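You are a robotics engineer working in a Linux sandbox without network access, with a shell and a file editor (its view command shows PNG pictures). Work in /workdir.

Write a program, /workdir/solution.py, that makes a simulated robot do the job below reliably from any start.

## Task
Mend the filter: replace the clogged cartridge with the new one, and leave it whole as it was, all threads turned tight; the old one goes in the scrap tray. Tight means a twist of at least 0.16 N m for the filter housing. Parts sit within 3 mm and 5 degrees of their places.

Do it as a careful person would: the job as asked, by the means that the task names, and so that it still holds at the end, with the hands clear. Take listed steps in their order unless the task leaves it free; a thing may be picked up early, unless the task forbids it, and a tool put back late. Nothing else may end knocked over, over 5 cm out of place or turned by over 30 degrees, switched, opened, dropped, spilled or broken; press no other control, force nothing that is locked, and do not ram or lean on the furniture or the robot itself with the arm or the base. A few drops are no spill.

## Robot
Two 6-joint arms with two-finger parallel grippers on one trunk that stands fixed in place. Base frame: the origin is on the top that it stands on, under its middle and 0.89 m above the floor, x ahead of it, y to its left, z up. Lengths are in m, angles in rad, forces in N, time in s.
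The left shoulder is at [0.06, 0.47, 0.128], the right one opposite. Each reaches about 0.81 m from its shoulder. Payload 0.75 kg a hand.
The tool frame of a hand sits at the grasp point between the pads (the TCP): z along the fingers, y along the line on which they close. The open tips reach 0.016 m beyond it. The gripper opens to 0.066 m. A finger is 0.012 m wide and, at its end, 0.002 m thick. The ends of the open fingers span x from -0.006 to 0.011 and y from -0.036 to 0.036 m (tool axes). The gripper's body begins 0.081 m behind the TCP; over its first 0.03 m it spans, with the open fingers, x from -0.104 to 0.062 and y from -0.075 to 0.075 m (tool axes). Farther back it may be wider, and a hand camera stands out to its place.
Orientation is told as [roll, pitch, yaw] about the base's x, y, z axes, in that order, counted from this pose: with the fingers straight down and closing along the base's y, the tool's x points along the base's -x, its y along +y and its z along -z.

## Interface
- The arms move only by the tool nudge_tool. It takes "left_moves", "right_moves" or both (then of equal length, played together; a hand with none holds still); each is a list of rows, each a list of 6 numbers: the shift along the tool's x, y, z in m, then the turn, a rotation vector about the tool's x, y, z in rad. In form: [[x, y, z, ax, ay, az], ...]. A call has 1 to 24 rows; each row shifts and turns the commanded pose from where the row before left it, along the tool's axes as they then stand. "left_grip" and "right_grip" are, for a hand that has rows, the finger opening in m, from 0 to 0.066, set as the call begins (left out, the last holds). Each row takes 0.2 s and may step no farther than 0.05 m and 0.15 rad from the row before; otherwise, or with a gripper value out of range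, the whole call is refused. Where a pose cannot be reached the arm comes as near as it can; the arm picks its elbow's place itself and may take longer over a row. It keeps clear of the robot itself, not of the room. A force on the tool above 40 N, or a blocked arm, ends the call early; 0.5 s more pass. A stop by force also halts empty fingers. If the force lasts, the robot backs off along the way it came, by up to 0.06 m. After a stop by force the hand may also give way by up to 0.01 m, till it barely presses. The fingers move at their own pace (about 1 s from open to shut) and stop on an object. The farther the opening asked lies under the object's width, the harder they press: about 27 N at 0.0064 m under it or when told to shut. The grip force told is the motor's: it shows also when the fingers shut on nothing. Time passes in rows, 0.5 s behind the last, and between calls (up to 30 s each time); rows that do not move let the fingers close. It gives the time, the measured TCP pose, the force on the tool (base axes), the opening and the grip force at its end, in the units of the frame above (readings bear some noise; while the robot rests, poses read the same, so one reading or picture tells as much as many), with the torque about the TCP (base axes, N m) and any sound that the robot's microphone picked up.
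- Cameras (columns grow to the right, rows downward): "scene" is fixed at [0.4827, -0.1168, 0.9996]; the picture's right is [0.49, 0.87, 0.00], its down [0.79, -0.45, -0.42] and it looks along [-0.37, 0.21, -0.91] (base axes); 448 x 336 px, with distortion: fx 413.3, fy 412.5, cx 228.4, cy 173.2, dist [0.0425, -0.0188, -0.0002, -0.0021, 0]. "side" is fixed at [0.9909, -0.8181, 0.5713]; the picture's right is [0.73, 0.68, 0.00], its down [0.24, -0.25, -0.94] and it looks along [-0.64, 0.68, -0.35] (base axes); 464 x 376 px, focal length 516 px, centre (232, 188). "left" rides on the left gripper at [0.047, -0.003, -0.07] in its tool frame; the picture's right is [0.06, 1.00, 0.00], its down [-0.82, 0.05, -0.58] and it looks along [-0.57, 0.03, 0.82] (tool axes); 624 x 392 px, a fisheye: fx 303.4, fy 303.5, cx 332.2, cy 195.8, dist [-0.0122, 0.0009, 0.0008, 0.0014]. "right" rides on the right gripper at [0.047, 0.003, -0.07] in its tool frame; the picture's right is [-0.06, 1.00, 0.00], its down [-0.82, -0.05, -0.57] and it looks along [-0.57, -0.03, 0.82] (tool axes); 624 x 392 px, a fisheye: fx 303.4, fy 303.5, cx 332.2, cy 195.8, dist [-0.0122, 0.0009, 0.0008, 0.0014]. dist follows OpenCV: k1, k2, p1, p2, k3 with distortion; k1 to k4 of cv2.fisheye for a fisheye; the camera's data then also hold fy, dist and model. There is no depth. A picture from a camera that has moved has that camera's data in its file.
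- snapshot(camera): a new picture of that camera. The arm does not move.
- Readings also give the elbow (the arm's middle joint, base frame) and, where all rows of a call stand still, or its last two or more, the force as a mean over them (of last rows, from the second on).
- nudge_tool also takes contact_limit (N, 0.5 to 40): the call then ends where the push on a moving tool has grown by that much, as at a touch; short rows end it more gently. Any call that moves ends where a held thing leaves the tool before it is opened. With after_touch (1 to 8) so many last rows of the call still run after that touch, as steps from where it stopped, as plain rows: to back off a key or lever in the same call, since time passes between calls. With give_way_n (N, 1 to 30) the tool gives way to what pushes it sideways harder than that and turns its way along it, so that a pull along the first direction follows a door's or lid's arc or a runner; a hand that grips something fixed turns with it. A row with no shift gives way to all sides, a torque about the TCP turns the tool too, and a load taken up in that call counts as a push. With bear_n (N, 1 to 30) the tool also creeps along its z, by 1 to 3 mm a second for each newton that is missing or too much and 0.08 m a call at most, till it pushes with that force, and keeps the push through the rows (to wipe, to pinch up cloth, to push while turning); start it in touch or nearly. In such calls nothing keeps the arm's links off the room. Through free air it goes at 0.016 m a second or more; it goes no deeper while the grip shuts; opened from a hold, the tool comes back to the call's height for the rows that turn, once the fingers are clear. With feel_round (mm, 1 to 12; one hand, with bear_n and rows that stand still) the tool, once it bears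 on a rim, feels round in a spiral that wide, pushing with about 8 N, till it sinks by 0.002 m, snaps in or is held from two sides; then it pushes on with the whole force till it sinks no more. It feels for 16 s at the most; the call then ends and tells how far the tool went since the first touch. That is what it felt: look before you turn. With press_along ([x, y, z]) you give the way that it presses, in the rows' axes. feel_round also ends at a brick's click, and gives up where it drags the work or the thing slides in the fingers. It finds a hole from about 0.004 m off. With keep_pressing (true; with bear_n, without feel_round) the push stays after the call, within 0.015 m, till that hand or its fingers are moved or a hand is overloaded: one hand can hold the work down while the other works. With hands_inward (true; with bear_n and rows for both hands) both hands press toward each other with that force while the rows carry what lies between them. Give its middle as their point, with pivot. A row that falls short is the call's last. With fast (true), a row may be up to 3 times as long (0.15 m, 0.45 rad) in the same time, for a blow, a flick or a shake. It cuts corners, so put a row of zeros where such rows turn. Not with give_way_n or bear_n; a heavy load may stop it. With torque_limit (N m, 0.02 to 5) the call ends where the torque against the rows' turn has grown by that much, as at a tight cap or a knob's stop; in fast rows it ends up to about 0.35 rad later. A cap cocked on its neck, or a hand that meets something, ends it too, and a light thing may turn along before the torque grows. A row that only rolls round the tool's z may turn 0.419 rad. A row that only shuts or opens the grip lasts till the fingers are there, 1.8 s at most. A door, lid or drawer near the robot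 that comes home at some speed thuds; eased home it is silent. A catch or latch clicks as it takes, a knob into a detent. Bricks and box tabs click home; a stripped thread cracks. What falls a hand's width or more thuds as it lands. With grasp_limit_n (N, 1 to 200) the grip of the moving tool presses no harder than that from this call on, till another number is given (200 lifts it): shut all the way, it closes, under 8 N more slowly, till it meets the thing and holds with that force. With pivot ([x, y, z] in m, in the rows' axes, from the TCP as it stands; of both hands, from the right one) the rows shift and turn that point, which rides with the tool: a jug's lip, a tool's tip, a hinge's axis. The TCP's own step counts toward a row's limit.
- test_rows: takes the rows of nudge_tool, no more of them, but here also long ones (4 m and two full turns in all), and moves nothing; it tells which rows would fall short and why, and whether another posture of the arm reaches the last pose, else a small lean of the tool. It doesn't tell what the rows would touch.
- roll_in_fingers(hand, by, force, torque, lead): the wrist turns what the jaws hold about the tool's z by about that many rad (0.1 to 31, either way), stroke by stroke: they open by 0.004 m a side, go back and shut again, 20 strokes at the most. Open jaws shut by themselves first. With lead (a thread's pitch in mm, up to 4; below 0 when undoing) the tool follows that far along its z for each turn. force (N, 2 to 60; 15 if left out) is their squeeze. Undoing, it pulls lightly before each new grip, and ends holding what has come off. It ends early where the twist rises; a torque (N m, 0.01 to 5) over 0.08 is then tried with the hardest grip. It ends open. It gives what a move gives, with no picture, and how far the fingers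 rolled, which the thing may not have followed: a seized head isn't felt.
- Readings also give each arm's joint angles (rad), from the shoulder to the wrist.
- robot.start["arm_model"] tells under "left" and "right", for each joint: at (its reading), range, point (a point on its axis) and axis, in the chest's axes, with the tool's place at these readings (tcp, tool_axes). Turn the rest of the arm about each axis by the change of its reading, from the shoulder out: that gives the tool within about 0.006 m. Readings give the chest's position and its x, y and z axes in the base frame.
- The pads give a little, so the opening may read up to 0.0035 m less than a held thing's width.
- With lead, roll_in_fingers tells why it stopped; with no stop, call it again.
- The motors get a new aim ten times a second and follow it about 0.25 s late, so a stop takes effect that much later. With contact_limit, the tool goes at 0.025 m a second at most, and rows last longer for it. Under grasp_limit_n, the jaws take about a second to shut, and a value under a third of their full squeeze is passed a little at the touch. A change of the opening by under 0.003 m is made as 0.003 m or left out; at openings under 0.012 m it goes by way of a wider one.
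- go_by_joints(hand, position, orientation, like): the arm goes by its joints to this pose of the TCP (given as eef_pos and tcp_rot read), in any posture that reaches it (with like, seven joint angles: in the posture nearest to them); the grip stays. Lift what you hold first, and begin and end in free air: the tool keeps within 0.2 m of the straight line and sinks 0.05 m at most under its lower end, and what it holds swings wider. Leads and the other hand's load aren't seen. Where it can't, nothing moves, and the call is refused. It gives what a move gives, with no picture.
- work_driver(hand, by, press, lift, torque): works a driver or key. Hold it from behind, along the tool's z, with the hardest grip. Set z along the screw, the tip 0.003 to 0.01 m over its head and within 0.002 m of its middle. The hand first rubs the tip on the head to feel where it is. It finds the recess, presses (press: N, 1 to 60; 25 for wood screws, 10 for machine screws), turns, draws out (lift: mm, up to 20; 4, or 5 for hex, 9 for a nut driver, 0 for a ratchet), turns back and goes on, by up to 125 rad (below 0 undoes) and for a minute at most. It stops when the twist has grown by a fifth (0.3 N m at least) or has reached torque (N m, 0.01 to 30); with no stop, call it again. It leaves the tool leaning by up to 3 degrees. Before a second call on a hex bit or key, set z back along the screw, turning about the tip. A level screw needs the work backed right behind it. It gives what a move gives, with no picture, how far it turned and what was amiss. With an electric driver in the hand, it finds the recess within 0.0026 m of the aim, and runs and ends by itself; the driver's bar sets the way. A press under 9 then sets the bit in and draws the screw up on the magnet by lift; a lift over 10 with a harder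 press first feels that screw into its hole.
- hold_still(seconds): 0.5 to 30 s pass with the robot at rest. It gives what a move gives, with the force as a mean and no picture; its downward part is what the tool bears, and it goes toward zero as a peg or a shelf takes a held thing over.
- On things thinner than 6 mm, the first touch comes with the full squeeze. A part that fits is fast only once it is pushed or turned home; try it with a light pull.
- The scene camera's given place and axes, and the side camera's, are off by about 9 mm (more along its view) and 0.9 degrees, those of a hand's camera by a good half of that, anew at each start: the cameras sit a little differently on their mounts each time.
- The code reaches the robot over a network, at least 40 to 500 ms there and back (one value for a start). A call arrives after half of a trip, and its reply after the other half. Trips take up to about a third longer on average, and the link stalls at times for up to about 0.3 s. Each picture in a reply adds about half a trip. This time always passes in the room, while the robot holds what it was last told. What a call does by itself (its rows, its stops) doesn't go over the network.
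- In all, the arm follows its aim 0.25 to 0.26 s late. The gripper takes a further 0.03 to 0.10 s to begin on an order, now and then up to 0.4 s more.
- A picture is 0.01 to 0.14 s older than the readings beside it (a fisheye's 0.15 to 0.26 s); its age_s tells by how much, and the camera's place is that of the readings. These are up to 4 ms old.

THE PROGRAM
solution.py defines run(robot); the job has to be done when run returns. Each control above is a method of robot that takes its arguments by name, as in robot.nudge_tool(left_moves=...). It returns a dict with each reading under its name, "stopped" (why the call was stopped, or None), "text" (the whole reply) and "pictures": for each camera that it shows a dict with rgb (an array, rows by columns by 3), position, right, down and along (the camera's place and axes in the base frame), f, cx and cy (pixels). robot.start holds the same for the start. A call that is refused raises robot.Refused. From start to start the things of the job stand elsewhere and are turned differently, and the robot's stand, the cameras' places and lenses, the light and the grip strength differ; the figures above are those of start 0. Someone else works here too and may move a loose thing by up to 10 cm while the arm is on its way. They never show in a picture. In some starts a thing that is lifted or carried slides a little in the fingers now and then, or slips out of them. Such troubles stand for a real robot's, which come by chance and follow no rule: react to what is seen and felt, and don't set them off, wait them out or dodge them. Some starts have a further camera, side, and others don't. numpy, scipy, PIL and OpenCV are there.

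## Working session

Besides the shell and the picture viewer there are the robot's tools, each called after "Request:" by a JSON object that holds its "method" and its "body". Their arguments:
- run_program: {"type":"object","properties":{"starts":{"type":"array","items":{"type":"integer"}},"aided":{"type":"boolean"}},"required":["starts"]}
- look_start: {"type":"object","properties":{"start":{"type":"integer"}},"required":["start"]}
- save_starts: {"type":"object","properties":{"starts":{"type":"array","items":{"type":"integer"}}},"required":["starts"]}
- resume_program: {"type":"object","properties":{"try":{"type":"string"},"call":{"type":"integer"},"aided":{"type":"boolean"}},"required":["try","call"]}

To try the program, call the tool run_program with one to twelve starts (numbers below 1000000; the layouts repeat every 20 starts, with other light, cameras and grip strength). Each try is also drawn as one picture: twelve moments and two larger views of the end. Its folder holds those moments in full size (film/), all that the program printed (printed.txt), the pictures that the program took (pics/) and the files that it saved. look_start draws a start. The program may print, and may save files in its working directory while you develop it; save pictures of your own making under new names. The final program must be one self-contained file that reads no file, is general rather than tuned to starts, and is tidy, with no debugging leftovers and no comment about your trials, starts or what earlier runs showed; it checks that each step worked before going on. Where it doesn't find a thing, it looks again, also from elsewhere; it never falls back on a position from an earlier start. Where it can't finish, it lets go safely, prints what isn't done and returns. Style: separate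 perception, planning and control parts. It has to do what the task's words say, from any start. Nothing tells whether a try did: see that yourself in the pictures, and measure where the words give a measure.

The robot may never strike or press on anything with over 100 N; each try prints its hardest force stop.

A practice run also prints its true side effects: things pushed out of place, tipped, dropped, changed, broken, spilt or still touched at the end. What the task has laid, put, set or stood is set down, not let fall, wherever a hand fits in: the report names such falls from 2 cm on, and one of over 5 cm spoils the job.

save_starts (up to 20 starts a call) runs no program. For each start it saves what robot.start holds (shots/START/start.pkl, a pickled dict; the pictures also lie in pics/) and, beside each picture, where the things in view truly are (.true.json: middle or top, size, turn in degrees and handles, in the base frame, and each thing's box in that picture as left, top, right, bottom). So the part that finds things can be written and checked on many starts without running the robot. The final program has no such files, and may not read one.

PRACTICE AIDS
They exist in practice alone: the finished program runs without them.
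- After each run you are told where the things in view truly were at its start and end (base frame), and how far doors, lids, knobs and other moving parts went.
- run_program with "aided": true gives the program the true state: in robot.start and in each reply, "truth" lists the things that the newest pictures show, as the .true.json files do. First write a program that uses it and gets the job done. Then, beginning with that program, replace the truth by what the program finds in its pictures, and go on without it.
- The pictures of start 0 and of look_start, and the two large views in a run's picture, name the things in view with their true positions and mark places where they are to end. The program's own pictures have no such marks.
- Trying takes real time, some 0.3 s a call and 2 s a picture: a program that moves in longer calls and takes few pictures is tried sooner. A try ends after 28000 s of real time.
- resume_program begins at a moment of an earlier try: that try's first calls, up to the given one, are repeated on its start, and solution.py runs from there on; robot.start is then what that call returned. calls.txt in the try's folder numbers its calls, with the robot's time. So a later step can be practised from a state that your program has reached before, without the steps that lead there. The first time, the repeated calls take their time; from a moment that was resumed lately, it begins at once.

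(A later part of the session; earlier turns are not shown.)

```bash
cd /workdir && ls && cat build.sh && cat dev/exp_748.py && wc -l src/*.py solution.py
```

```text
__pycache__
build.sh
dev
pics
runs
shots
solution.py
src
start0
v
#!/bin/bash
# build.sh [dev]
cd /workdir
cat src/[a-z]_*.py > solution.py
if [ "$1" = dev ]; then cat dev/tail.py $2 >> solution.py; fi
python3 -m py_compile solution.py && wc -l solution.py

# ---- practice only: go on from the moment after the slip
def _run0(robot):
    now = robot.start
    robot.start = pickle.load(open("/workdir/shots/748/start.pkl", "rb"))
    job = Job(robot)
    for arm in job.arms:
        arm.joints = np.array(now[arm.side + "_joint angles"])[JOINTS]; arm.read(now); arm.aim = arm.joints
    job.main, job.helper = job.arms
    job.spares_tray, job.scrap_tray = np.array([0.188, -0.294, 0]), np.array([0.171, 0.239, 0])
    job.views = [View(robot.start["pictures"]["scene"])]
    job.neck = Part(NECK, [0.255, 0.022, RIM_HEIGHT])
    job.parts[NEW] = Part(NEW, [0.255, 0.022, 0.13])
    job.parts[HOUSING] = Part(HOUSING, [0.32, 0.17, 0.151]); job.parts[HOUSING].sure = False
    show_fingertips(job.main, job.neck.top)
    spot(job.main, job.parts[NEW], job.main.linkage.bearing(job.neck.top))
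    global ATTEMPTS
    ATTEMPTS = 3
    def step():
        job.take_housing(); job.lift_housing()
    print(job.attempt(step))
    79 src/a_head.py
   407 src/b_see.py
   309 src/c_arm.py
   305 src/d_handle.py
   351 src/e_job.py
  1560 solution.py
  3011 total
```

Request:
{"method": "resume_program", "body": {"try": "054_start748", "call": 204, "aided": true}}

```text
start 748: the program ran to its end; ended at 636 s after 77 calls; force stops 0; side effects: wf housing is still touched; picture: runs/056_start748/film.png
truly, at the start (base frame, m): water filter base middle [0.262, -0.024, 0.098], turned -82.0 degrees; new cartridge middle [0.155, -0.275, 0.057], turned -120.0 degrees; filter housing middle [0.255, 0.022, 0.093], turned -82.0 degrees; scrap top [0.171, 0.239, 0.004], turned -92.0 degrees; water filter leaflet middle [0.492, -0.077, 0.133], turned -88.0 degrees; blue saucer tray middle [0.188, -0.294, 0.006], turned -120.0 degrees; scrap tray middle [0.171, 0.239, 0.015], turned -92.0 degrees
truly, at the end (base frame, m): water filter base middle [0.262, -0.024, 0.098], turned -82.0 degrees; new cartridge middle [0.255, 0.022, 0.078], turned -54.0 degrees; filter housing middle [0.329, 0.175, 0.218], turned -3.0 degrees; clogged cartridge middle [0.178, 0.251, 0.057], turned -76.0 degrees; scrap top [0.171, 0.239, 0.004], turned -92.0 degrees; scrap tray middle [0.171, 0.239, 0.015], turned -92.0 degrees; water filter leaflet middle [0.492, -0.077, 0.133], turned -88.0 degrees; blue saucer tray middle [0.188, -0.294, 0.006], turned -120.0 degrees
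trouble at call 14 the housing can't be found
None
calls 77 pics 20 t 636.3
```

View /workdir/runs/056_start748/film.png

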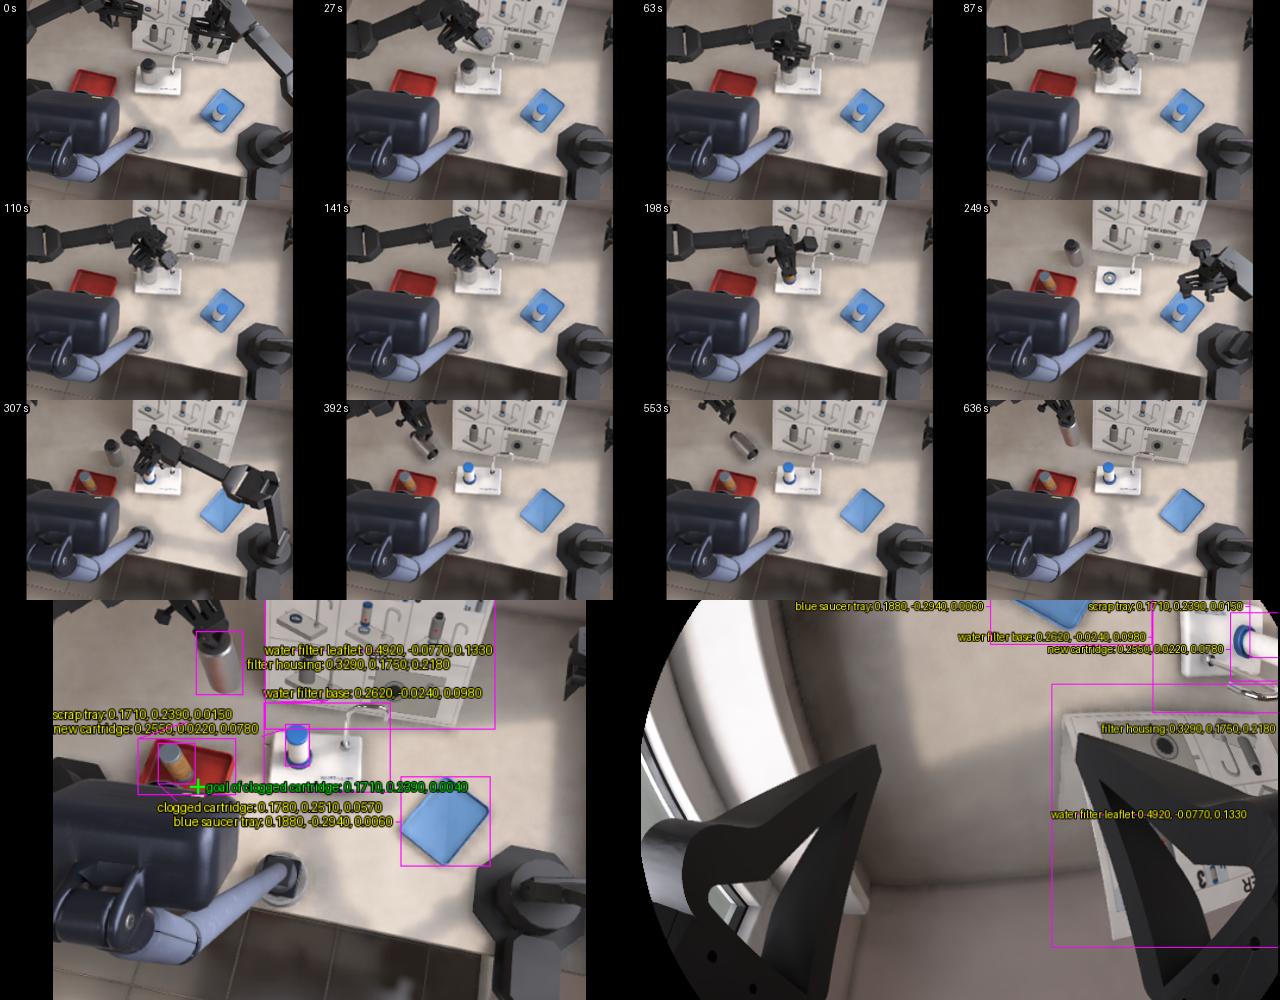

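```bash
cd /workdir && ./build.sh && awk 'length>120' solution.py | wc -l && python3 -c "import solution; print('ok')" && cp solution.py dev/solution_057.py && cat src/a_head.py src/b_see.py | head -c 29000
```

```text
1451 solution.py
0
ok
"""Replace the clogged cartridge of a counter-top water filter.

The file has four parts: geometry, perception (from pictures to places), control (from places to
robot calls) and planning (the steps of the job). Lengths are in metres, angles in radians.
"""
from contextlib import suppress
from dataclasses import dataclass, replace

import cv2
import numpy as np
from scipy.optimize import least_squares
from scipy.spatial.transform import Rotation

# ================================================================ geometry

UP = np.array([0.0, 0.0, 1.0])
FINGERS_DOWN = np.diag([-1.0, 1.0, -1.0])


def unit(vector):
    return np.asarray(vector, float) / np.linalg.norm(vector, axis=-1, keepdims=True)


def turn(vector):
    return cv2.Rodrigues(np.array(vector, float))[0]


def turn_vector(matrix):
    return Rotation.from_matrix(matrix).as_rotvec()


def heading(yaw):
    return np.array([np.cos(yaw), np.sin(yaw), 0.0])


def yaw_from(yaw, direction):
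    """The turn about the vertical from a yaw to a direction."""
    return np.arctan2(direction @ heading(yaw + np.pi / 2), direction @ heading(yaw))


def at_height(point, z):
    return np.array([point[0], point[1], z])


def level_distance(a, b):
    return np.linalg.norm(np.asarray(a)[..., :2] - np.asarray(b)[..., :2], axis=-1)


def tool_axes(yaw, lean=0.0):
    """Fingers down with the camera behind them as seen along yaw; a lean points them ahead."""
    return turn(yaw * UP) @ turn([0, -lean, 0]) @ FINGERS_DOWN


def grid(centre, reach, step):
    """A level square of points round centre, as an array of rows by columns by 3."""
    ticks = np.arange(-round(reach / step), round(reach / step) + 1) * step
    x, y = np.meshgrid(ticks, ticks, indexing="ij")
    return np.stack([x, y, 0 * x], -1) + centre


@dataclass(frozen=True)
class Pose:
    """Where a round part is: the middle of its top and its axis. From a picture also the turn of its
    flutes and the share of its edges that were found."""
    top: np.ndarray
    axis: np.ndarray
    spin: float = 0.0
    support: float = 0.0

    def below(self, depth):
        return self.top - depth * self.axis

    def out_of(self, pos, rot):
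        """This pose, given in the frame (pos, rot), told in the outer frame."""
        return replace(self, top=pos + rot @ self.top, axis=rot @ self.axis)

    def into(self, pos, rot):
        return replace(self, top=(self.top - pos) @ rot, axis=self.axis @ rot)


# ============================================================== perception

CHANNELS = {
    "dark": lambda r, g, b: -100 * np.log(r + g + b + 60),
    "blue": lambda r, g, b: b - r,
    "brown": lambda r, g, b: 0.4 * r + 0.6 * g - b,
}
BLEED = {"dark": 0.55, "blue": 0.4, "brown": 0.3}  # pixels by which blur eats into the darker side of an edge


class View:
    """A picture with the place and axes (rows: right, down, along) of its camera."""

    def __init__(self, picture, origin=None, axes=None):
        self.picture = picture
        self.rgb = cv2.GaussianBlur(np.asarray(picture["rgb"], np.float32), (0, 0), 0.7)
        self.origin = np.array(picture["position"] if origin is None else origin, float)
        self.axes = np.array([picture[k] for k in ("right", "down", "along")] if axes is None else axes, float)
        self.layers = {name: mix(*cv2.split(self.rgb)) for name, mix in CHANNELS.items()}
        self.clear = np.zeros(self.rgb.shape[:2], np.float32)
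        self.clear[2:-2, 2:-2] = 1

    def project(self, points):
        x, y, z = np.moveaxis((points - self.origin) @ self.axes.T, -1, 0)
        lens, k = self.picture, self.picture.get("dist")
        if lens.get("model") == "fisheye":
            radius = np.maximum(np.hypot(x, y), 1e-9)
            angle = np.arctan2(radius, z)
            scale = angle * np.polyval([k[3], k[2], k[1], k[0], 1], np.minimum(angle, 1.4) ** 2) / radius
            x, y = x * scale, y * scale
        else:
            x, y = x / np.maximum(z, 1e-3), y / np.maximum(z, 1e-3)
            if k is not None:
                r2 = np.minimum(x * x + y * y, 1.5)
                scale = np.polyval([k[4], k[1], k[0], 1], r2)
                x, y = (x * scale + 2 * k[2] * x * y + k[3] * (r2 + 2 * x * x),
                        y * scale + k[2] * (r2 + 2 * y * y) + 2 * k[3] * x * y)
        return np.stack([lens["f"] * x + lens["cx"], lens.get("fy", lens["f"]) * y + lens["cy"]], -1)

    @staticmethod
    def sample(image, pixels):
        flat = np.float32(pixels).reshape(-1, 2)
        table = np.resize(flat, (len(flat) // 512 + 1, 512, 2))
        values = cv2.remap(image, table, None, cv2.INTER_LINEAR, borderMode=cv2.BORDER_REPLICATE)
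        return values.reshape(-1, *image.shape[2:])[:len(flat)].reshape(pixels.shape[:-1] + image.shape[2:])

    def shows(self, pixels):
        return self.sample(self.clear, pixels) > 0.99

    def cover(self, polygon, margin):
        """Leave out the part of the picture inside a polygon of pixels, and a margin round it."""
        polygon = np.int32(np.round(np.clip(polygon, -5000, 5000)))
        cv2.fillPoly(self.clear, [polygon], 0)
        cv2.polylines(self.clear, [polygon], True, 0, 2 * margin - 1)

    def edges(self, channel, sign, pixels, normals, reach):
        """Offsets along the normals to where the channel falls (sign 1), rises (-1) or changes (0) most
        steeply, and how steeply."""
        ticks = np.arange(-reach - 1, reach + 1.1, 0.5)
        profile = self.sample(self.layers[channel], pixels[:, None] + ticks[:, None] * normals[:, None])
        signed = profile[:, :-2] - profile[:, 2:]
        fall = sign * signed if sign else np.abs(signed)
        peaks = (fall[:, 1:-1] >= fall[:, :-2]) & (fall[:, 1:-1] > fall[:, 2:])
        ticks, rows = ticks[2:-2], np.arange(len(pixels))
        best = np.argmax(peaks * fall[:, 1:-1] * np.exp(-0.7 * (ticks / reach) ** 2), axis=1)
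        before, peak, after = (fall[rows, best + i] for i in range(3))
        shift = 0.25 * (after - before) / np.maximum(2 * peak - before - after, 1e-3)
        bleed = BLEED[channel] * np.sign(signed[rows, best + 1])
        return ticks[best] + np.clip(shift, -0.25, 0.25) + bleed, peak * peaks[rows, best]


# ---- round parts

@dataclass(frozen=True)
class Contour:
    """An edge of a round part at a depth under its top: the "near" or "far" arc of a circle, or the two
    "sides" from there down to end. The channel is higher inside than outside (sign 1), lower (-1) or either.
    A "band" is a near arc seen from the side; its inside is toward the top."""
    kind: str
    radius: float
    depth: float
    channel: str
    sign: int = 1
    end: float = 0.0
    flutes: float = 0.0


@dataclass(frozen=True)
class Shape:
    """A round part: its outer size, the contours of its head and those of its body, which show its lean."""
    name: str
    radius: float
    length: float
    head: tuple
    body: tuple = ()

    @property
    def contours(self):
        return self.head + self.body


FLUTES = 12
HOUSING = Shape("housing", 0.031, 0.136, (
    Contour("far", 0.0193, 0.0018, "dark", 0, flutes=0.0006),
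    Contour("near", 0.0176, 0.0, "dark", -1, flutes=0.0006),
    Contour("sides", 0.0198, 0.005, "dark", end=0.019),
    Contour("near", 0.0193, 0.0222, "dark", flutes=0.0006),
    Contour("near", 0.0291, 0.0235, "dark", 0),
    Contour("near", 0.031, 0.0288, "dark", 0)), (
    Contour("sides", 0.031, 0.035, "dark", 0, end=0.13),))
NEW = Shape("new cartridge", 0.021, 0.105, (
    Contour("far", 0.0207, 0.001, "blue"),
    Contour("near", 0.0205, 0.0075, "blue")), (
    Contour("near", 0.0205, 0.0903, "blue", -1),
    Contour("sides", 0.0205, 0.02, "blue", -1, end=0.088)))
OLD = Shape("clogged cartridge", 0.021, 0.105, (
    Contour("far", 0.0207, 0.001, "dark", 0),
    Contour("near", 0.0205, 0.0075, "brown", -1)), (
    Contour("near", 0.0205, 0.0903, "brown"),
    Contour("sides", 0.0205, 0.02, "brown", end=0.088)))
NECK = Shape("neck", 0.0275, 0.012, (
    Contour("far", 0.0275, 0.0, "blue"),
    Contour("near", 0.0275, 0.012, "blue")))
FOOT = Shape("housing's foot", 0.031, -0.107, (
    Contour("near", 0.031, 0.0, "blue", -1),), (
    Contour("near", 0.031, -0.107, "dark", 0),
    Contour("sides", 0.031, -0.003, "dark", 0, end=-0.1)))
LYING = {
    HOUSING: replace(HOUSING, head=(
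        Contour("band", 0.0193, 0.001, "dark", -1),
        Contour("sides", 0.0198, 0.003, "dark", end=0.019),
        Contour("band", 0.0193, 0.0222, "dark")), body=(
        Contour("band", 0.031, 0.136, "dark", 0),
        Contour("sides", 0.031, 0.03, "dark", 0, end=0.13))),
    NEW: replace(NEW, head=(
        Contour("band", 0.0205, 0.0075, "blue"),
        Contour("band", 0.0205, 0.0903, "blue", -1),
        Contour("sides", 0.0202, 0.012, "dark", 0, end=0.086)), body=(
        Contour("band", 0.0205, 0.0005, "dark", 0),
        Contour("band", 0.0205, 0.0005, "blue", -1),
        Contour("band", 0.0205, 0.1045, "dark", 0),
        Contour("band", 0.0205, 0.1045, "blue"))),
    OLD: replace(OLD, head=(
        Contour("band", 0.0205, 0.0075, "brown", -1),
        Contour("band", 0.0205, 0.0903, "brown"),
        Contour("sides", 0.0202, 0.012, "brown", end=0.086)), body=(
        Contour("band", 0.0205, 0.0005, "dark", 0),
        Contour("band", 0.0205, 0.1045, "dark", 0)))}


def trace(contour, pose, eye, count):
    """Points on a contour as seen from eye, and their outward directions. pose.top may hold many places."""
    sight = eye - pose.top
    toward = sight - (sight @ pose.axis)[..., None] * pose.axis + 1e-9
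    grazing = np.arccos(np.minimum(contour.radius / np.linalg.norm(toward, axis=-1), 1))[..., None]
    share = (np.arange(count) + 0.5) / count
    depth = np.full(count, contour.depth)
    if contour.kind in ("near", "band"):
        angle = grazing * (2 * share - 1) * 0.92
    elif contour.kind == "far":
        angle = np.pi + (np.pi - grazing) * (2 * share - 1) * 0.97
    else:
        angle = grazing * np.sign(share - 0.5)
        depth = contour.depth + (contour.end - contour.depth) * (2 * share % 1)
    toward = unit(toward)[..., None, :]
    outward = np.cos(angle)[..., None] * toward + np.sin(angle)[..., None] * np.cross(pose.axis, toward)
    radius = contour.radius
    if contour.flutes and pose.spin:
        bearing = np.arctan2(outward[..., 1], outward[..., 0])
        radius = radius + contour.flutes * np.cos(FLUTES * (bearing - pose.spin))[..., None]
    points = pose.top[..., None, :] - depth[:, None] * pose.axis + radius * outward
    return points, np.broadcast_to(-pose.axis, points.shape) if contour.kind == "band" else outward


def hide_part(view, shape, pose, depth=None):
    """Leave out what a part covers in the picture, down to a depth under its top."""
    rims = [trace(Contour(kind, shape.radius, d, ""), pose, view.origin, 20)[0]
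            for kind in ("near", "far") for d in (0.0, depth or shape.length)]
    view.cover(cv2.convexHull(np.float32(view.project(np.concatenate(rims))))[:, 0], 2)


def contrast(view, contours, pose, slack):
    """How well the picture differs from just inside to just outside the contours, from -1 to 1."""
    total, seen = 0.0, 0.0
    for contour in contours:
        points, outward = trace(contour, pose, view.origin, 14)
        inner, outer = view.project(points - slack * outward), view.project(points + slack * outward)
        layer, shown = view.layers[contour.channel], view.shows(outer)
        step = view.sample(layer, inner) - view.sample(layer, outer)
        step = contour.sign * step if contour.sign else np.abs(step)
        total += (step / (np.abs(step) + 25) * shown).sum(-1)
        seen += shown.sum(-1)
    return total / np.maximum(seen, 9 * len(contours))


def fit_contours(view, shape, pose, lean_doubt, height_doubt=0.02):
    """Move a pose till the shape's contours lie on edges of the picture."""
    sideways = np.linalg.svd(pose.axis[None])[2][1:]
    doubt = np.array([0.02, 0.02, height_doubt, lean_doubt, lean_doubt, 0.3])

    def posed(change):
        return Pose(pose.top + change[:3], unit(pose.axis + change[3:5] @ sideways), spin and spin + change[5])

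    def traced(change):
        return np.stack([trace(contour, posed(change), view.origin, 48) for contour in shape.contours], 1)

    change, spin = np.zeros(6), 0.0
    for lap, reach in enumerate((4, 3, 3, 2, 2, 2)):
        points, outward = traced(change)
        pixels = view.project(points)
        axis, top = posed(change).axis, posed(change).top
        along = np.array([axis + 0 * at if contour.kind == "sides" else unit(np.cross(axis, at - top))
                          for contour, at in zip(shape.contours, points)])
        normals = unit((view.project(points + 1e-4 * along) - pixels)[..., ::-1] * [1, -1])
        outside = ((view.project(points + 1e-4 * outward) - pixels) * normals).sum(-1)
        normals *= np.sign(outside)[..., None]
        offsets, strength = np.hstack([view.edges(contour.channel, contour.sign, at, across, reach)
                                       for contour, at, across in zip(shape.contours, pixels, normals)])
        spacing = np.minimum(np.linalg.norm(np.gradient(pixels, axis=1), axis=-1) / 2, 1)
        shown = (spacing * view.shows(pixels)).ravel()
        trust = np.clip((strength - 2) / 8, 0, 1) * shown
        slopes = np.array([((view.project(traced(change + 1e-5 * e)[0]) - pixels) * normals).sum(-1).ravel() / 1e-5
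                           for e in np.eye(6)])
        misses = offsets
        for _ in range(5):
            weighted = slopes * trust / (1 + (misses / (0.3 * reach)) ** 2) ** 2
            step = np.linalg.solve(weighted @ slopes.T + np.diag(doubt ** -2), weighted @ offsets - change / doubt ** 2)
            misses = offsets - step @ slopes
        change += step
        if lap == 1 and shape.contours[0].flutes:
            bearing = np.arctan2(outward[..., 1], outward[..., 0]).ravel()
            fluted = np.repeat([contour.flutes for contour in shape.contours], 48)
            spin = np.angle(np.sum(fluted * trust * misses * np.exp(1j * FLUTES * bearing))) / FLUTES + 2 * np.pi
    agrees = (np.abs(misses) < 0.8) & (strength > 3)
    return replace(posed(change), support=(shown * agrees).sum() / max(shown.sum(), 14 * len(shape.contours)))


def best_fit(poses):
    return max(poses, key=lambda pose: pose.support)


def best_places(scores, places, count, apart):
    """The places with the highest scores, no two of them closer than apart."""
    scores, places, chosen = scores.ravel().copy(), places.reshape(-1, 3), []
    for _ in range(count):
        chosen.append(places[np.argmax(scores)])
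        scores[np.linalg.norm(places - chosen[-1], axis=-1) < apart] = -np.inf
    return chosen


def likely_tops(view, shape, guess, reach, count):
    places = grid(guess.top, reach, 0.002 if reach < 0.05 else 0.003)
    return best_places(contrast(view, shape.head, Pose(places, guess.axis), 0.003), places, count, 0.01)


def search(view, shape, guess, reach, lean_doubt, height_doubt=0.02):
    """The pose of the shape that fits the picture best, with its top within about reach of the guess."""
    leans = unit(grid(guess.axis, 1.5 * lean_doubt, 0.025).reshape(-1, 3))
    poses = [fit_contours(view, shape, guess, lean_doubt, height_doubt)]
    for place in likely_tops(view, shape, guess, reach, 4):
        depths = 1 + np.linspace(-1, 1, 13) * min(0.15, height_doubt / np.linalg.norm(place - view.origin))
        near = view.origin + (grid(place, 0.004, 0.001) - view.origin) * depths[:, None, None, None]
        for top in best_places(contrast(view, shape.head, Pose(near, guess.axis), 0.001), near, 2, 0.01):
            poses.append(fit_contours(view, shape, Pose(top, guess.axis), lean_doubt, height_doubt))
            if shape.body and poses[-1].support < 0.75:
                axis = max(leans, key=lambda lean: contrast(view, shape.contours, Pose(top, lean), 0.0015))
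                poses.append(fit_contours(view, shape, Pose(top, axis), lean_doubt, height_doubt))
        if best_fit(poses).support > 0.65:
            break
    poses = [fit_contours(view, shape, best_fit(poses), lean_doubt, height_doubt)]
    if poses[0].support < 0.55:
        tops = poses[0].top + np.outer([-0.004, -0.002, 0.002, 0.004], unit(poses[0].top - view.origin))
        poses += [fit_contours(view, shape, Pose(top, guess.axis), lean_doubt, height_doubt) for top in tops]
    return best_fit(poses)


def search_in_fingers(view, shape, pos, rot):
    """The pose that fits best for a part that has slid or tipped between the fingers of a tool at (pos, rot)."""
    tops = grid([0.0, 0.0, 0.0], 0.014, 0.001).reshape(-1, 3)[:, [0, 2, 1]] @ rot.T + pos
    guesses = []
    for tilt in np.arange(-0.7, 0.71, 0.05):
        axis = rot @ [np.sin(tilt), 0, -np.cos(tilt)]
        scores = contrast(view, shape.contours, Pose(tops, axis), 0.001)
        guesses.append(Pose(tops[np.argmax(scores)], axis, support=scores.max()))
    guesses.sort(key=lambda guess: -guess.support)
    return best_fit(fit_contours(view, shape, guess, 0.04, 0.004) for guess in guesses[:6])


def fit_fallen(view, shape, middles, slant, count):
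    """The pose that fits best for a part whose axis rises at about a slant, with its middle over one of some places."""
    middles, guesses = middles * [1, 1, 0] + (shape.radius + 0.003 + shape.length / 2 * np.sin(slant)) * UP, []
    for yaw in np.arange(0, 2 * np.pi, 0.2):
        axis = np.cos(slant) * heading(yaw) + np.sin(slant) * UP
        tops = middles.reshape(-1, 3) + shape.length / 2 * axis
        scores = contrast(view, shape.head, Pose(tops, axis), 0.004)
        guesses.append(Pose(tops[np.argmax(scores)], axis, support=scores.max()))
    guesses.sort(key=lambda guess: -guess.support)
    return best_fit(search(view, shape, guess, 0.004, 0.08, 0.01) for guess in guesses[:count])


def search_lying(view, shape, middles):
    """The pose that fits best for a part that lies on its side, either way round, or leans on something."""
    shape = LYING[shape]
    flat = fit_fallen(view, shape, middles, 0.0, 6)
    both_ways = flat, Pose(flat.below(shape.length - 0.007), -flat.axis)
    return best_fit([flat, fit_fallen(view, shape, middles, 0.7, 3)]
                    + [fit_contours(view, shape, guess, 0.15) for guess in both_ways])


def scan_for_lying(view, shape, places):
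    """The same over a wide area, where starker things outdo a pale part's head: the two places that are
    most like the whole part get a search of their own."""
    middles = places + (shape.radius + 0.003) * UP
    scores = [contrast(view, LYING[shape].contours, Pose(middles + shape.length / 2 * axis, axis), 0.004)
              for axis in map(heading, np.arange(0, 2 * np.pi, 0.2))]
    patches = [grid(place, 0.02, 0.004) for place in best_places(np.max(scores, axis=0), places, 2, 0.06)]
    return best_fit(search_lying(view, shape, area) for area in [places] + patches)


# ---- the hand's own fingers

FINGER_OUTLINE = np.array([[0.012, 0.007, 0.0012], [0.0092, 0, 0.016], [-0.0012, 0, 0.016], [-0.0042, 0, -0.0036]])


def finger_outlines(gap):
    """Both fingertips as the hand's camera sees them, in tool axes: back, end and inner edge."""
    return np.array([(FINGER_OUTLINE + [0, gap / 2, 0]) * [1, side, 1] for side in (-1, 1)])


def hide_fingers(view, outlines):
    for back, corner, heel, inner in view.project(outlines):
        beyond = corner + unit(back - corner) * 600
        view.cover([beyond, corner, heel, heel + unit(inner - heel) * 600, beyond + [0, 600]], 3)


def seat_camera(view, gap):
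    """Where the fingertips show that a hand's camera really sits: its place and axes, like the view's in
    tool axes, and how well the worst edges agree with them."""
    corners = finger_outlines(gap)
    points = corners[:, :-1, None] + np.linspace(0.15, 0.85, 10)[:, None] * np.diff(corners, axis=1)[:, :, None]
    normals = unit(np.diff(view.project(corners), axis=1)[..., ::-1] * [1, -1]) * np.array([1, -1])[:, None, None]
    points, normals = points.reshape(-1, 3), np.repeat(normals.reshape(-1, 2), 10, axis=0)
    shifts = grid(np.zeros(3), 0.014, 0.001) + np.arange(-0.016, 0.017, 0.002)[:, None, None, None] * UP
    pixels, layer = view.project(points[::3] - shifts.reshape(-1, 1, 3)), view.layers["dark"]
    step = view.sample(layer, pixels - 3 * normals[::3]) - view.sample(layer, pixels + 3 * normals[::3])
    seat = np.r_[shifts.reshape(-1, 3)[np.argmax((step / (np.abs(step) + 25)).sum(-1))], 0, 0, 0]

    def seen_from(change):
        return view.project((points - view.origin - change[:3]) @ turn(change[3:]) + view.origin)

    def misses(change):
        return np.r_[((seen_from(change) - found) * normals).sum(-1) * (strength > 8), change[3:] * [200, 200, 40]]

    for reach in (5, 3, 2):
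        pixels = seen_from(seat)
        offsets, strength = view.edges("dark", 1, pixels, normals, reach)
        found = pixels + offsets[:, None] * normals
        seat = least_squares(misses, seat, loss="soft_l1", f_scale=0.7, x_scale=0.001).x
    agrees = (np.abs(misses(seat)[:-3]) < 1.2) & (strength > 8)
    return view.origin + seat[:3], view.axes @ turn(seat[3:]).T, np.sort(agrees.reshape(6, -1).mean(-1))[:2].mean()


# ---- the counter, seen from above

CELL = 0.004
COUNTER = grid([0.16, 0.0, 0.0], 0.48, CELL)[60:-60]
SCRAP_TRAY = ("red", (0.17, 0.13), 0.02)  # colour, size and mean height
SPARES_TRAY = ("blue", (0.16, 0.12), 0.006)


def from_above(view, height):
    """Masks over COUNTER, at a height, of what a picture shows there."""
    pixels = view.project(COUNTER + height * UP)
    rgb, shown = view.sample(view.rgb, pixels) + 5, view.shows(pixels)
    light = shown & (rgb.min(-1) > 0.65 * rgb.max(-1)) & (rgb.max(-1) > 90)
    rgb /= np.median(rgb[light], axis=0) if light.any() else 255
    r, g, b = cv2.split(rgb)
    level = cv2.GaussianBlur(np.log(g), (0, 0), 0.6)
    rough = np.abs(level - cv2.medianBlur(level, 5)) + np.hypot(*np.gradient(level))
    return {"shown": shown,
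            "red": shown & (r > 1.8 * g) & (r > 0.25),
            "blue": shown & (b > 1.5 * r) & (b - r > 0.2),
            "bare": shown & (rgb.min(-1) > 0.72 * rgb.max(-1)) & (g > 0.55) & (rough < 0.06)}


def find_tray(views, colour, size, height):
    """The middle of a tray's floor, or None where the pictures don't show enough of it."""
    votes = np.zeros(COUNTER.shape[:2], np.float32)
    for view in views:
        masks = from_above(view, height)
        votes += masks[colour] * 1.0 - masks["bare"]
    votes, patch, fits = np.clip(votes, -1, 1), grid(np.zeros(3), 0.13, CELL), []
    for yaw in np.arange(0, np.pi, 0.1):
        beyond = (np.abs(patch @ turn(yaw * UP))[..., :2] - np.array(size) / 2).max(-1)
        inside = np.float32(beyond < 0)
        scores = cv2.filter2D(votes, -1, inside / inside.sum(), borderType=cv2.BORDER_CONSTANT)
        fits.append((scores.max(), COUNTER.reshape(-1, 3)[np.argmax(scores)]))
    score, middle = max(fits, key=lambda fit: fit[0])
    return middle if score > 0.4 else None


def room_on_counter(views):
    """For each place of COUNTER, how far the pictures show bare counter all round it."""
    bare = np.any([from_above(view, 0.0)["bare"] for view in views], axis=0)
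    return cv2.distanceTransform(np.pad(np.uint8(bare), 1), cv2.DIST_L2, 5)[1:-1, 1:-1] * CELL
```

```bash
cd /workdir && cat src/e_job.py
```

```text
# ========================================= planning: the steps of the job

THREAD_RISE = 0.009
STROKE = 2.1
SNUG, FIRM = 0.1, 0.22  # twists on the housing, in N m
OVER_CARTRIDGE = PLATE_HEIGHT + NEW.length + 0.02
IN_TRAY = 0.07
ATTEMPTS = 10


class Job:
    """The main arm, on the scrap tray's side, does all but fit the new cartridge; that is the helper's."""

    def __init__(self, robot):
        self.robot = robot
        self.arms = [Arm(robot, side) for side in ("left", "right")]
        self.parts, self.tight, self.scrapped = {}, None, False

    def attempt(self, step):
        """Do a step, afresh after each trouble; return the last trouble, or None once it has worked."""
        last = fallen = None
        for _ in range(ATTEMPTS):
            try:
                if fallen:
                    self.pick_up_fallen(fallen)
                fallen = None
                return step()
            except (Trouble, self.robot.Refused) as trouble:
                last = trouble
                if isinstance(trouble, Lost) and trouble.part.shape in LYING:
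                    fallen = trouble.part
                self.free_hands()
        return last

    def free_hands(self):
        """Set down what the hands hold and raise them clear."""
        for arm in self.arms:
            try:
                if arm.held:
                    let_go(arm, self.parts[arm.shape])
                arm.grip(OPEN)
                pos, rot = arm.pose()
                arm.go(at_height(pos, max(pos[2], TRAVEL_HEIGHT)), rot)
            except (Trouble, self.robot.Refused):
                arm.grip(OPEN)

    def pick_up_fallen(self, part):
        """If a part has fallen over, stand it up again, unless it lies where it belongs."""
        arm = self.helper if part.shape is NEW else self.main
        lying = self.find_fallen(arm, part)
        if not lying:
            return
        if part.shape is HOUSING:
            stand_up(arm, part, lying, self.parking_place())
        elif part.shape is NEW:
            stand_up(arm, part, lying, at_height(self.spares_tray, TRAY_FLOOR))
        elif level_distance(lying.below(OLD.length / 2), self.scrap_tray) > IN_TRAY:
            stand_up(arm, part, lying, at_height(self.scrap_tray, TRAY_FLOOR))
        else:
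            self.scrapped = True

    def rest_arms(self):
        for arm in self.arms:
            rest(arm)

    # ---- finding the things

    def overview(self, camera="scene"):
        return View(self.robot.snapshot(camera=camera)["pictures"][camera])

    def overviews(self):
        """Pictures of the counter, from ever more places."""
        for camera in ("scene", "side"):
            if camera in self.robot.start["pictures"]:
                yield self.overview(camera)
        for arm in self.arms:
            travel(arm, np.array([0.24, -0.26 * arm.inward, 0.33]), tool_axes(2.4 * arm.inward))
            view = arm.look()
            rest(arm)
            yield view

    def survey(self):
        """Find the trays and the housing, and share the work between the arms."""
        self.rest_arms()
        self.views = []
        for view in self.overviews():
            self.views.append(view)
            self.scrap_tray, self.spares_tray = (find_tray(self.views, *tray) for tray in (SCRAP_TRAY, SPARES_TRAY))
            if self.scrap_tray is not None and self.spares_tray is not None:
                self.main, self.helper = self.arms if self.scrap_tray[1] > self.spares_tray[1] else self.arms[::-1]
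                self.parts[NEW] = Part(NEW, at_height(self.spares_tray, TRAY_FLOOR + NEW.length))
                return self.find_housing()
        raise Trouble("the trays can't be found")

    def find_housing(self):
        """Try the places before the trunk that look most like the knob, with the hand's camera."""
        arm, middle = self.main, np.array([0.25, 0.0, PLATE_HEIGHT + HOUSING.length])
        for top in likely_tops(self.views[0], HOUSING, Pose(middle, UP), 0.15, 3):
            housing = self.parts[HOUSING] = Part(HOUSING, top)
            show_fingertips(arm, top)
            with suppress(Trouble):
                spot(arm, housing, arm.linkage.bearing(top))
                self.neck = Part(NECK, at_height(housing.top, RIM_HEIGHT))
                return
        raise Trouble("the housing can't be found")

    def find_fallen(self, arm, part):
        """The pose of a part that lies somewhere within an arm's reach, or None."""
        near = arm.look()
        self.rest_arms()
        guesses = [scan_for_lying(view, part.shape, rolling_range(arm)) for view in (near, *self.overviews())]
        for guess in sorted(guesses, key=lambda guess: -guess.support):
            lying = guess.support > FAIR_FIT and find_lying(arm, part, guess)
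            if lying:
                return lying
        return None

    def parking_place(self):
        """Bare counter for the housing, near the filter and in easy reach."""
        away = level_distance(COUNTER, self.neck.top)
        span = level_distance(COUNTER, self.main.linkage.shoulder)
        usable = ((away > 0.125) & (level_distance(COUNTER, np.zeros(3)) > 0.15) & (span > 0.17) & (span < 0.48)
                  & in_work_area(self.main, COUNTER))
        score = np.where(usable, np.minimum(room_on_counter(self.views), 0.07) - 0.03 * away, -1)
        if score.max() < 0.03:
            raise Trouble("there is no room to stand the housing")
        return COUNTER.reshape(-1, 3)[np.argmax(score)]

    # ---- working the thread

    def stroke_yaw(self, direction):
        """The yaw at which a stroke begins that tightens (direction 1) or undoes (-1)."""
        return (self.main.inward + direction) * STROKE / 2

    def stroke(self, direction, work):
        """Grip the knob, work it, go back with open fingers and look."""
        arm, housing = self.main, self.parts[HOUSING]
        centre(arm, housing, tool_axes(self.stroke_yaw(direction)))
        take(arm, housing)
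        before = arm.pose()[1]
        work()
        arm.grip(0.06)
        arm.roll(-turn_vector(before.T @ arm.pose()[1])[2], 0.4)
        housing.move_to(housing.top, sure=False)
        if not observe(arm, housing, 0.015):
            release(arm)
            reach_for(arm, housing, yaw=self.stroke_yaw(direction))

    def rise(self):
        """How far the housing's top lies over where it was when tight."""
        return self.parts[HOUSING].top[2] - self.main.place(self.tight).top[2]

    def unscrew(self):
        """Undo the housing till it rises no more."""
        arm, housing = self.main, self.parts[HOUSING]
        reach_for(arm, housing, yaw=self.stroke_yaw(-1))
        self.tight, rises = self.tight or housing.sightings[arm.side], [-np.inf] * 2
        for _ in range(16):
            self.stroke(-1, lambda: arm.roll(-STROKE))
            rises.append(self.rise())
            if rises[-1] > THREAD_RISE - 0.0025 and rises[-1] - rises[-3] < 0.0012:
                self.neck.move_to(at_height(housing.top, RIM_HEIGHT))
                self.parts[OLD] = Part(OLD, at_height(housing.top, PLATE_HEIGHT + OLD.length))
                housing.move_to(at_height(housing.top, PLATE_HEIGHT + HOUSING.length + THREAD_RISE))
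                return release(arm)
        raise Trouble("the housing doesn't come loose")

    def screw_on(self):
        """Do the housing up, in short turns once it resists, till it twice takes a firm twist."""
        arm, housing, twists = self.main, self.parts[HOUSING], [0.0]

        def wind():
            left = STROKE
            while left > 0 and min(twists[-2:]) < FIRM:
                step = 0.07 if max(twists[-3:]) > SNUG else 0.3
                arm.roll(step, 0.16)
                twists.append(arm.twist())
                left -= step
        reach_for(arm, housing, yaw=self.stroke_yaw(1))
        for _ in range(14):
            self.stroke(1, wind)
            if min(twists[-2:]) >= FIRM and self.rise() < 0.003:
                release(arm)
                return rest(arm)
        raise Trouble("the housing doesn't come tight")

    # ---- moving the parts

    def take_housing(self):
        arm, housing = self.main, self.parts[HOUSING]
        reach_for(arm, housing, max(0.2, needed_lean(arm, self.neck.top + (NEW.length + HOUSING.length + 0.01) * UP)))
        take(arm, housing)

    def lift_housing(self):
        for height in (0.07, 0.11, OVER_CARTRIDGE):
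            carry(self.main, at_height(self.parts[HOUSING].top, height), pace=0.02)

    def park_housing(self):
        """Lift the loose housing off the cartridge and stand it on the counter."""
        place = self.parking_place()
        self.take_housing()
        if not follows(self.main, 0.02):
            self.free_hands()
            self.unscrew()
            raise Trouble("the thread still holds the housing")
        self.lift_housing()
        set_down(self.main, self.parts[HOUSING], place)

    def scrap_old(self):
        """Draw the clogged cartridge out of the neck and stand it in the scrap tray."""
        arm, old = self.main, self.parts[OLD]
        if self.scrapped:
            return rest(arm)
        reach_for(arm, old, max(0.1, needed_lean(arm, old.top + 0.04 * UP)))
        if old.sure and old.top[2] > TRAY_FLOOR + OLD.length + 0.01:
            self.neck.move_to(at_height(old.top, RIM_HEIGHT))
        take(arm, old)
        carry(arm, at_height(old.top - OLD.length * old.axis, RIM_HEIGHT + 0.02), pace=0.01)
        carry(arm, at_height(old.top, HOUSING.length + 0.02))
        self.hover_over_scrap_tray()
        set_down(arm, old, at_height(self.scrap_tray, TRAY_FLOOR))
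        rest(arm)
        tray = find_tray([self.overview()], *SCRAP_TRAY)
        if tray is not None and level_distance(tray, old.top) > IN_TRAY:
            self.scrap_tray, old.sure = tray, False
            raise Trouble("the clogged cartridge isn't in the scrap tray")

    def hover_over_scrap_tray(self):
        """Carry the load over the scrap tray, as it stands now."""
        arm, level = self.main, self.main.foot()[2]
        for aside in (0.0, 0.0, 0.1, 0.0, 0.16, 0.0):
            carry(arm, at_height(self.scrap_tray + [aside, 0, 0], level))
            tray = find_tray([check_load(arm), self.overview()], *SCRAP_TRAY)
            if tray is not None:
                self.scrap_tray = tray
                if level_distance(tray, arm.foot()) < 0.04:
                    return
        raise Trouble("the scrap tray can't be found")

    def fit_new(self):
        """Take the new cartridge from its tray, over the spout, and stand it in the neck."""
        arm, new, neck = self.helper, self.parts[NEW], self.neck
        show_fingertips(arm, new.top)
        reach_for(arm, new, max(0.1, needed_lean(arm, neck.top + (NEW.length + 0.02) * UP)),
                  0.0 if level_distance(new.top, arm.linkage.shoulder) < 0.35 else None)
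        take(arm, new)
        arm.go(arm.pose()[0] + (SPOUT_HEIGHT + 0.025 - arm.foot()[2]) * UP, arm.pose()[1])
        spot(arm, neck, arm.linkage.bearing(neck.top))
        carry(arm, at_height(neck.top, SPOUT_HEIGHT + 0.025))
        carry(arm, neck.top + 0.07 * UP)
        observe(arm, neck, 0.02, check_load(arm))
        if not any(self.enter_neck() for _ in range(4)):
            carry(arm, at_height(neck.top, SPOUT_HEIGHT + 0.025))
            set_down(arm, new, new.top - NEW.length * UP)
            raise Trouble("the new cartridge doesn't go into the neck")
        new.move_to(at_height(neck.top, PLATE_HEIGHT + NEW.length), sure=False)
        release(arm)
        if not observe(arm, new, 0.02):
            spot(arm, new, arm.linkage.bearing(new.top))
        if new.top[2] > PLATE_HEIGHT + NEW.length + 0.006 or level_distance(new.top, neck.top) > 0.01:
            raise Trouble("the new cartridge doesn't sit in the neck")
        new.move_to(at_height(new.top, PLATE_HEIGHT + NEW.length))
        rest(arm)

    def enter_neck(self):
        """Aim the held cartridge at the neck by sight and lower it; tell whether it went in."""
        arm, neck = self.helper, self.neck

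        def landing():
            return arm.landing(arm.foot(), RIM_HEIGHT - 0.002)
        carry(arm, neck.top + 0.012 * UP, 0.004, 0.02)
        for _ in range(3):
            observe(arm, neck, 0.015, check_load(arm))
            if level_distance(landing(), neck.top) < 0.0006:
                break
            arm.trim(landing, neck.top, 0.0004)
        arm.dip(arm.foot(), RIM_HEIGHT - 0.008)
        return lower(arm, at_height(neck.top, PLATE_HEIGHT - 0.006), 0.004) < RIM_HEIGHT - PLATE_HEIGHT

    def refit_housing(self):
        """Stand the housing over the new cartridge, on its thread."""
        arm, housing, neck = self.main, self.parts[HOUSING], self.neck
        rest(self.helper)
        self.take_housing()
        self.lift_housing()
        self.slip_over_cartridge()
        for yaw in (2.4, 2.7, 2.0):
            if self.aim_at_neck(yaw * self.helper.inward):
                break
        arm.dip(arm.foot(), RIM_HEIGHT - 0.01)
        rest(self.helper)
        housing.move_to(at_height(neck.top, arm.load().top[2]), sure=False)
        release(arm)
        reach_for(arm, housing, yaw=self.stroke_yaw(1))
        if self.rise() > THREAD_RISE + 0.0025 or level_distance(housing.top, neck.top) > 0.03:
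            raise Trouble("the housing doesn't seat on the neck")

    def slip_over_cartridge(self):
        """Bring the held housing down round the new cartridge, to just over the neck."""
        arm, new, neck = self.main, self.parts[NEW], self.neck
        spot(arm, new, arm.linkage.bearing(new.top))
        neck.move_to(at_height(new.top, RIM_HEIGHT))
        for height in (OVER_CARTRIDGE, OVER_CARTRIDGE - 0.012):
            carry(arm, at_height(neck.top, height), 0.004, 0.02)
            arm.trim(arm.foot, neck.top, 0.0015)
        if lower(arm, at_height(neck.top, new.top[2] - 0.015)) > 0.009:
            carry(arm, at_height(neck.top, OVER_CARTRIDGE))
            set_down(arm, self.parts[HOUSING], self.parking_place())
            raise Trouble("the housing doesn't go over the cartridge")
        for height in (0.075, RIM_HEIGHT + 0.014):
            carry(arm, at_height(neck.top, height), 0.004, 0.02)
            arm.trim(arm.foot, neck.top, 0.002)
        check_load(arm)

    def aim_at_neck(self, yaw):
        """The housing hides the neck from the hand that holds it, so aim it by what the helper sees of
        the two when it faces along a yaw; tell whether it saw them."""
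        arm, helper, neck = self.main, self.helper, self.neck

        def landing():
            return arm.landing(arm.foot(), RIM_HEIGHT)
        travel(helper, at_height(neck.top - 0.22 * heading(yaw), TRAVEL_HEIGHT), tool_axes(yaw))
        for _ in range(3):
            way = way_to_neck(helper, arm.foot())
            if way is None:
                return False
            neck.move_to(arm.foot() + way)
            miss = level_distance(landing(), neck.top)
            arm.trim(landing, neck.top, 0.0008)
            if miss < 0.003:
                break
        return True


def run(robot):
    job = Job(robot)
    steps = [(job.survey, "find the filter and the trays"),
             (job.unscrew, "unscrew the housing"),
             (job.park_housing, "take the housing off"),
             (job.scrap_old, "put the clogged cartridge in the scrap tray"),
             (job.fit_new, "fit the new cartridge"),
             (job.refit_housing, "put the housing back"),
             (job.screw_on, "turn the housing tight")]
    for done, (step, _) in enumerate(steps):
        trouble = job.attempt(step)
        if trouble:
            print(f"Stopped: {trouble}. Not done: {'; '.join(name for _, name in steps[done:])}.")
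            return
    print("The filter has its new cartridge and is tight; the old one is in the scrap tray.")
```

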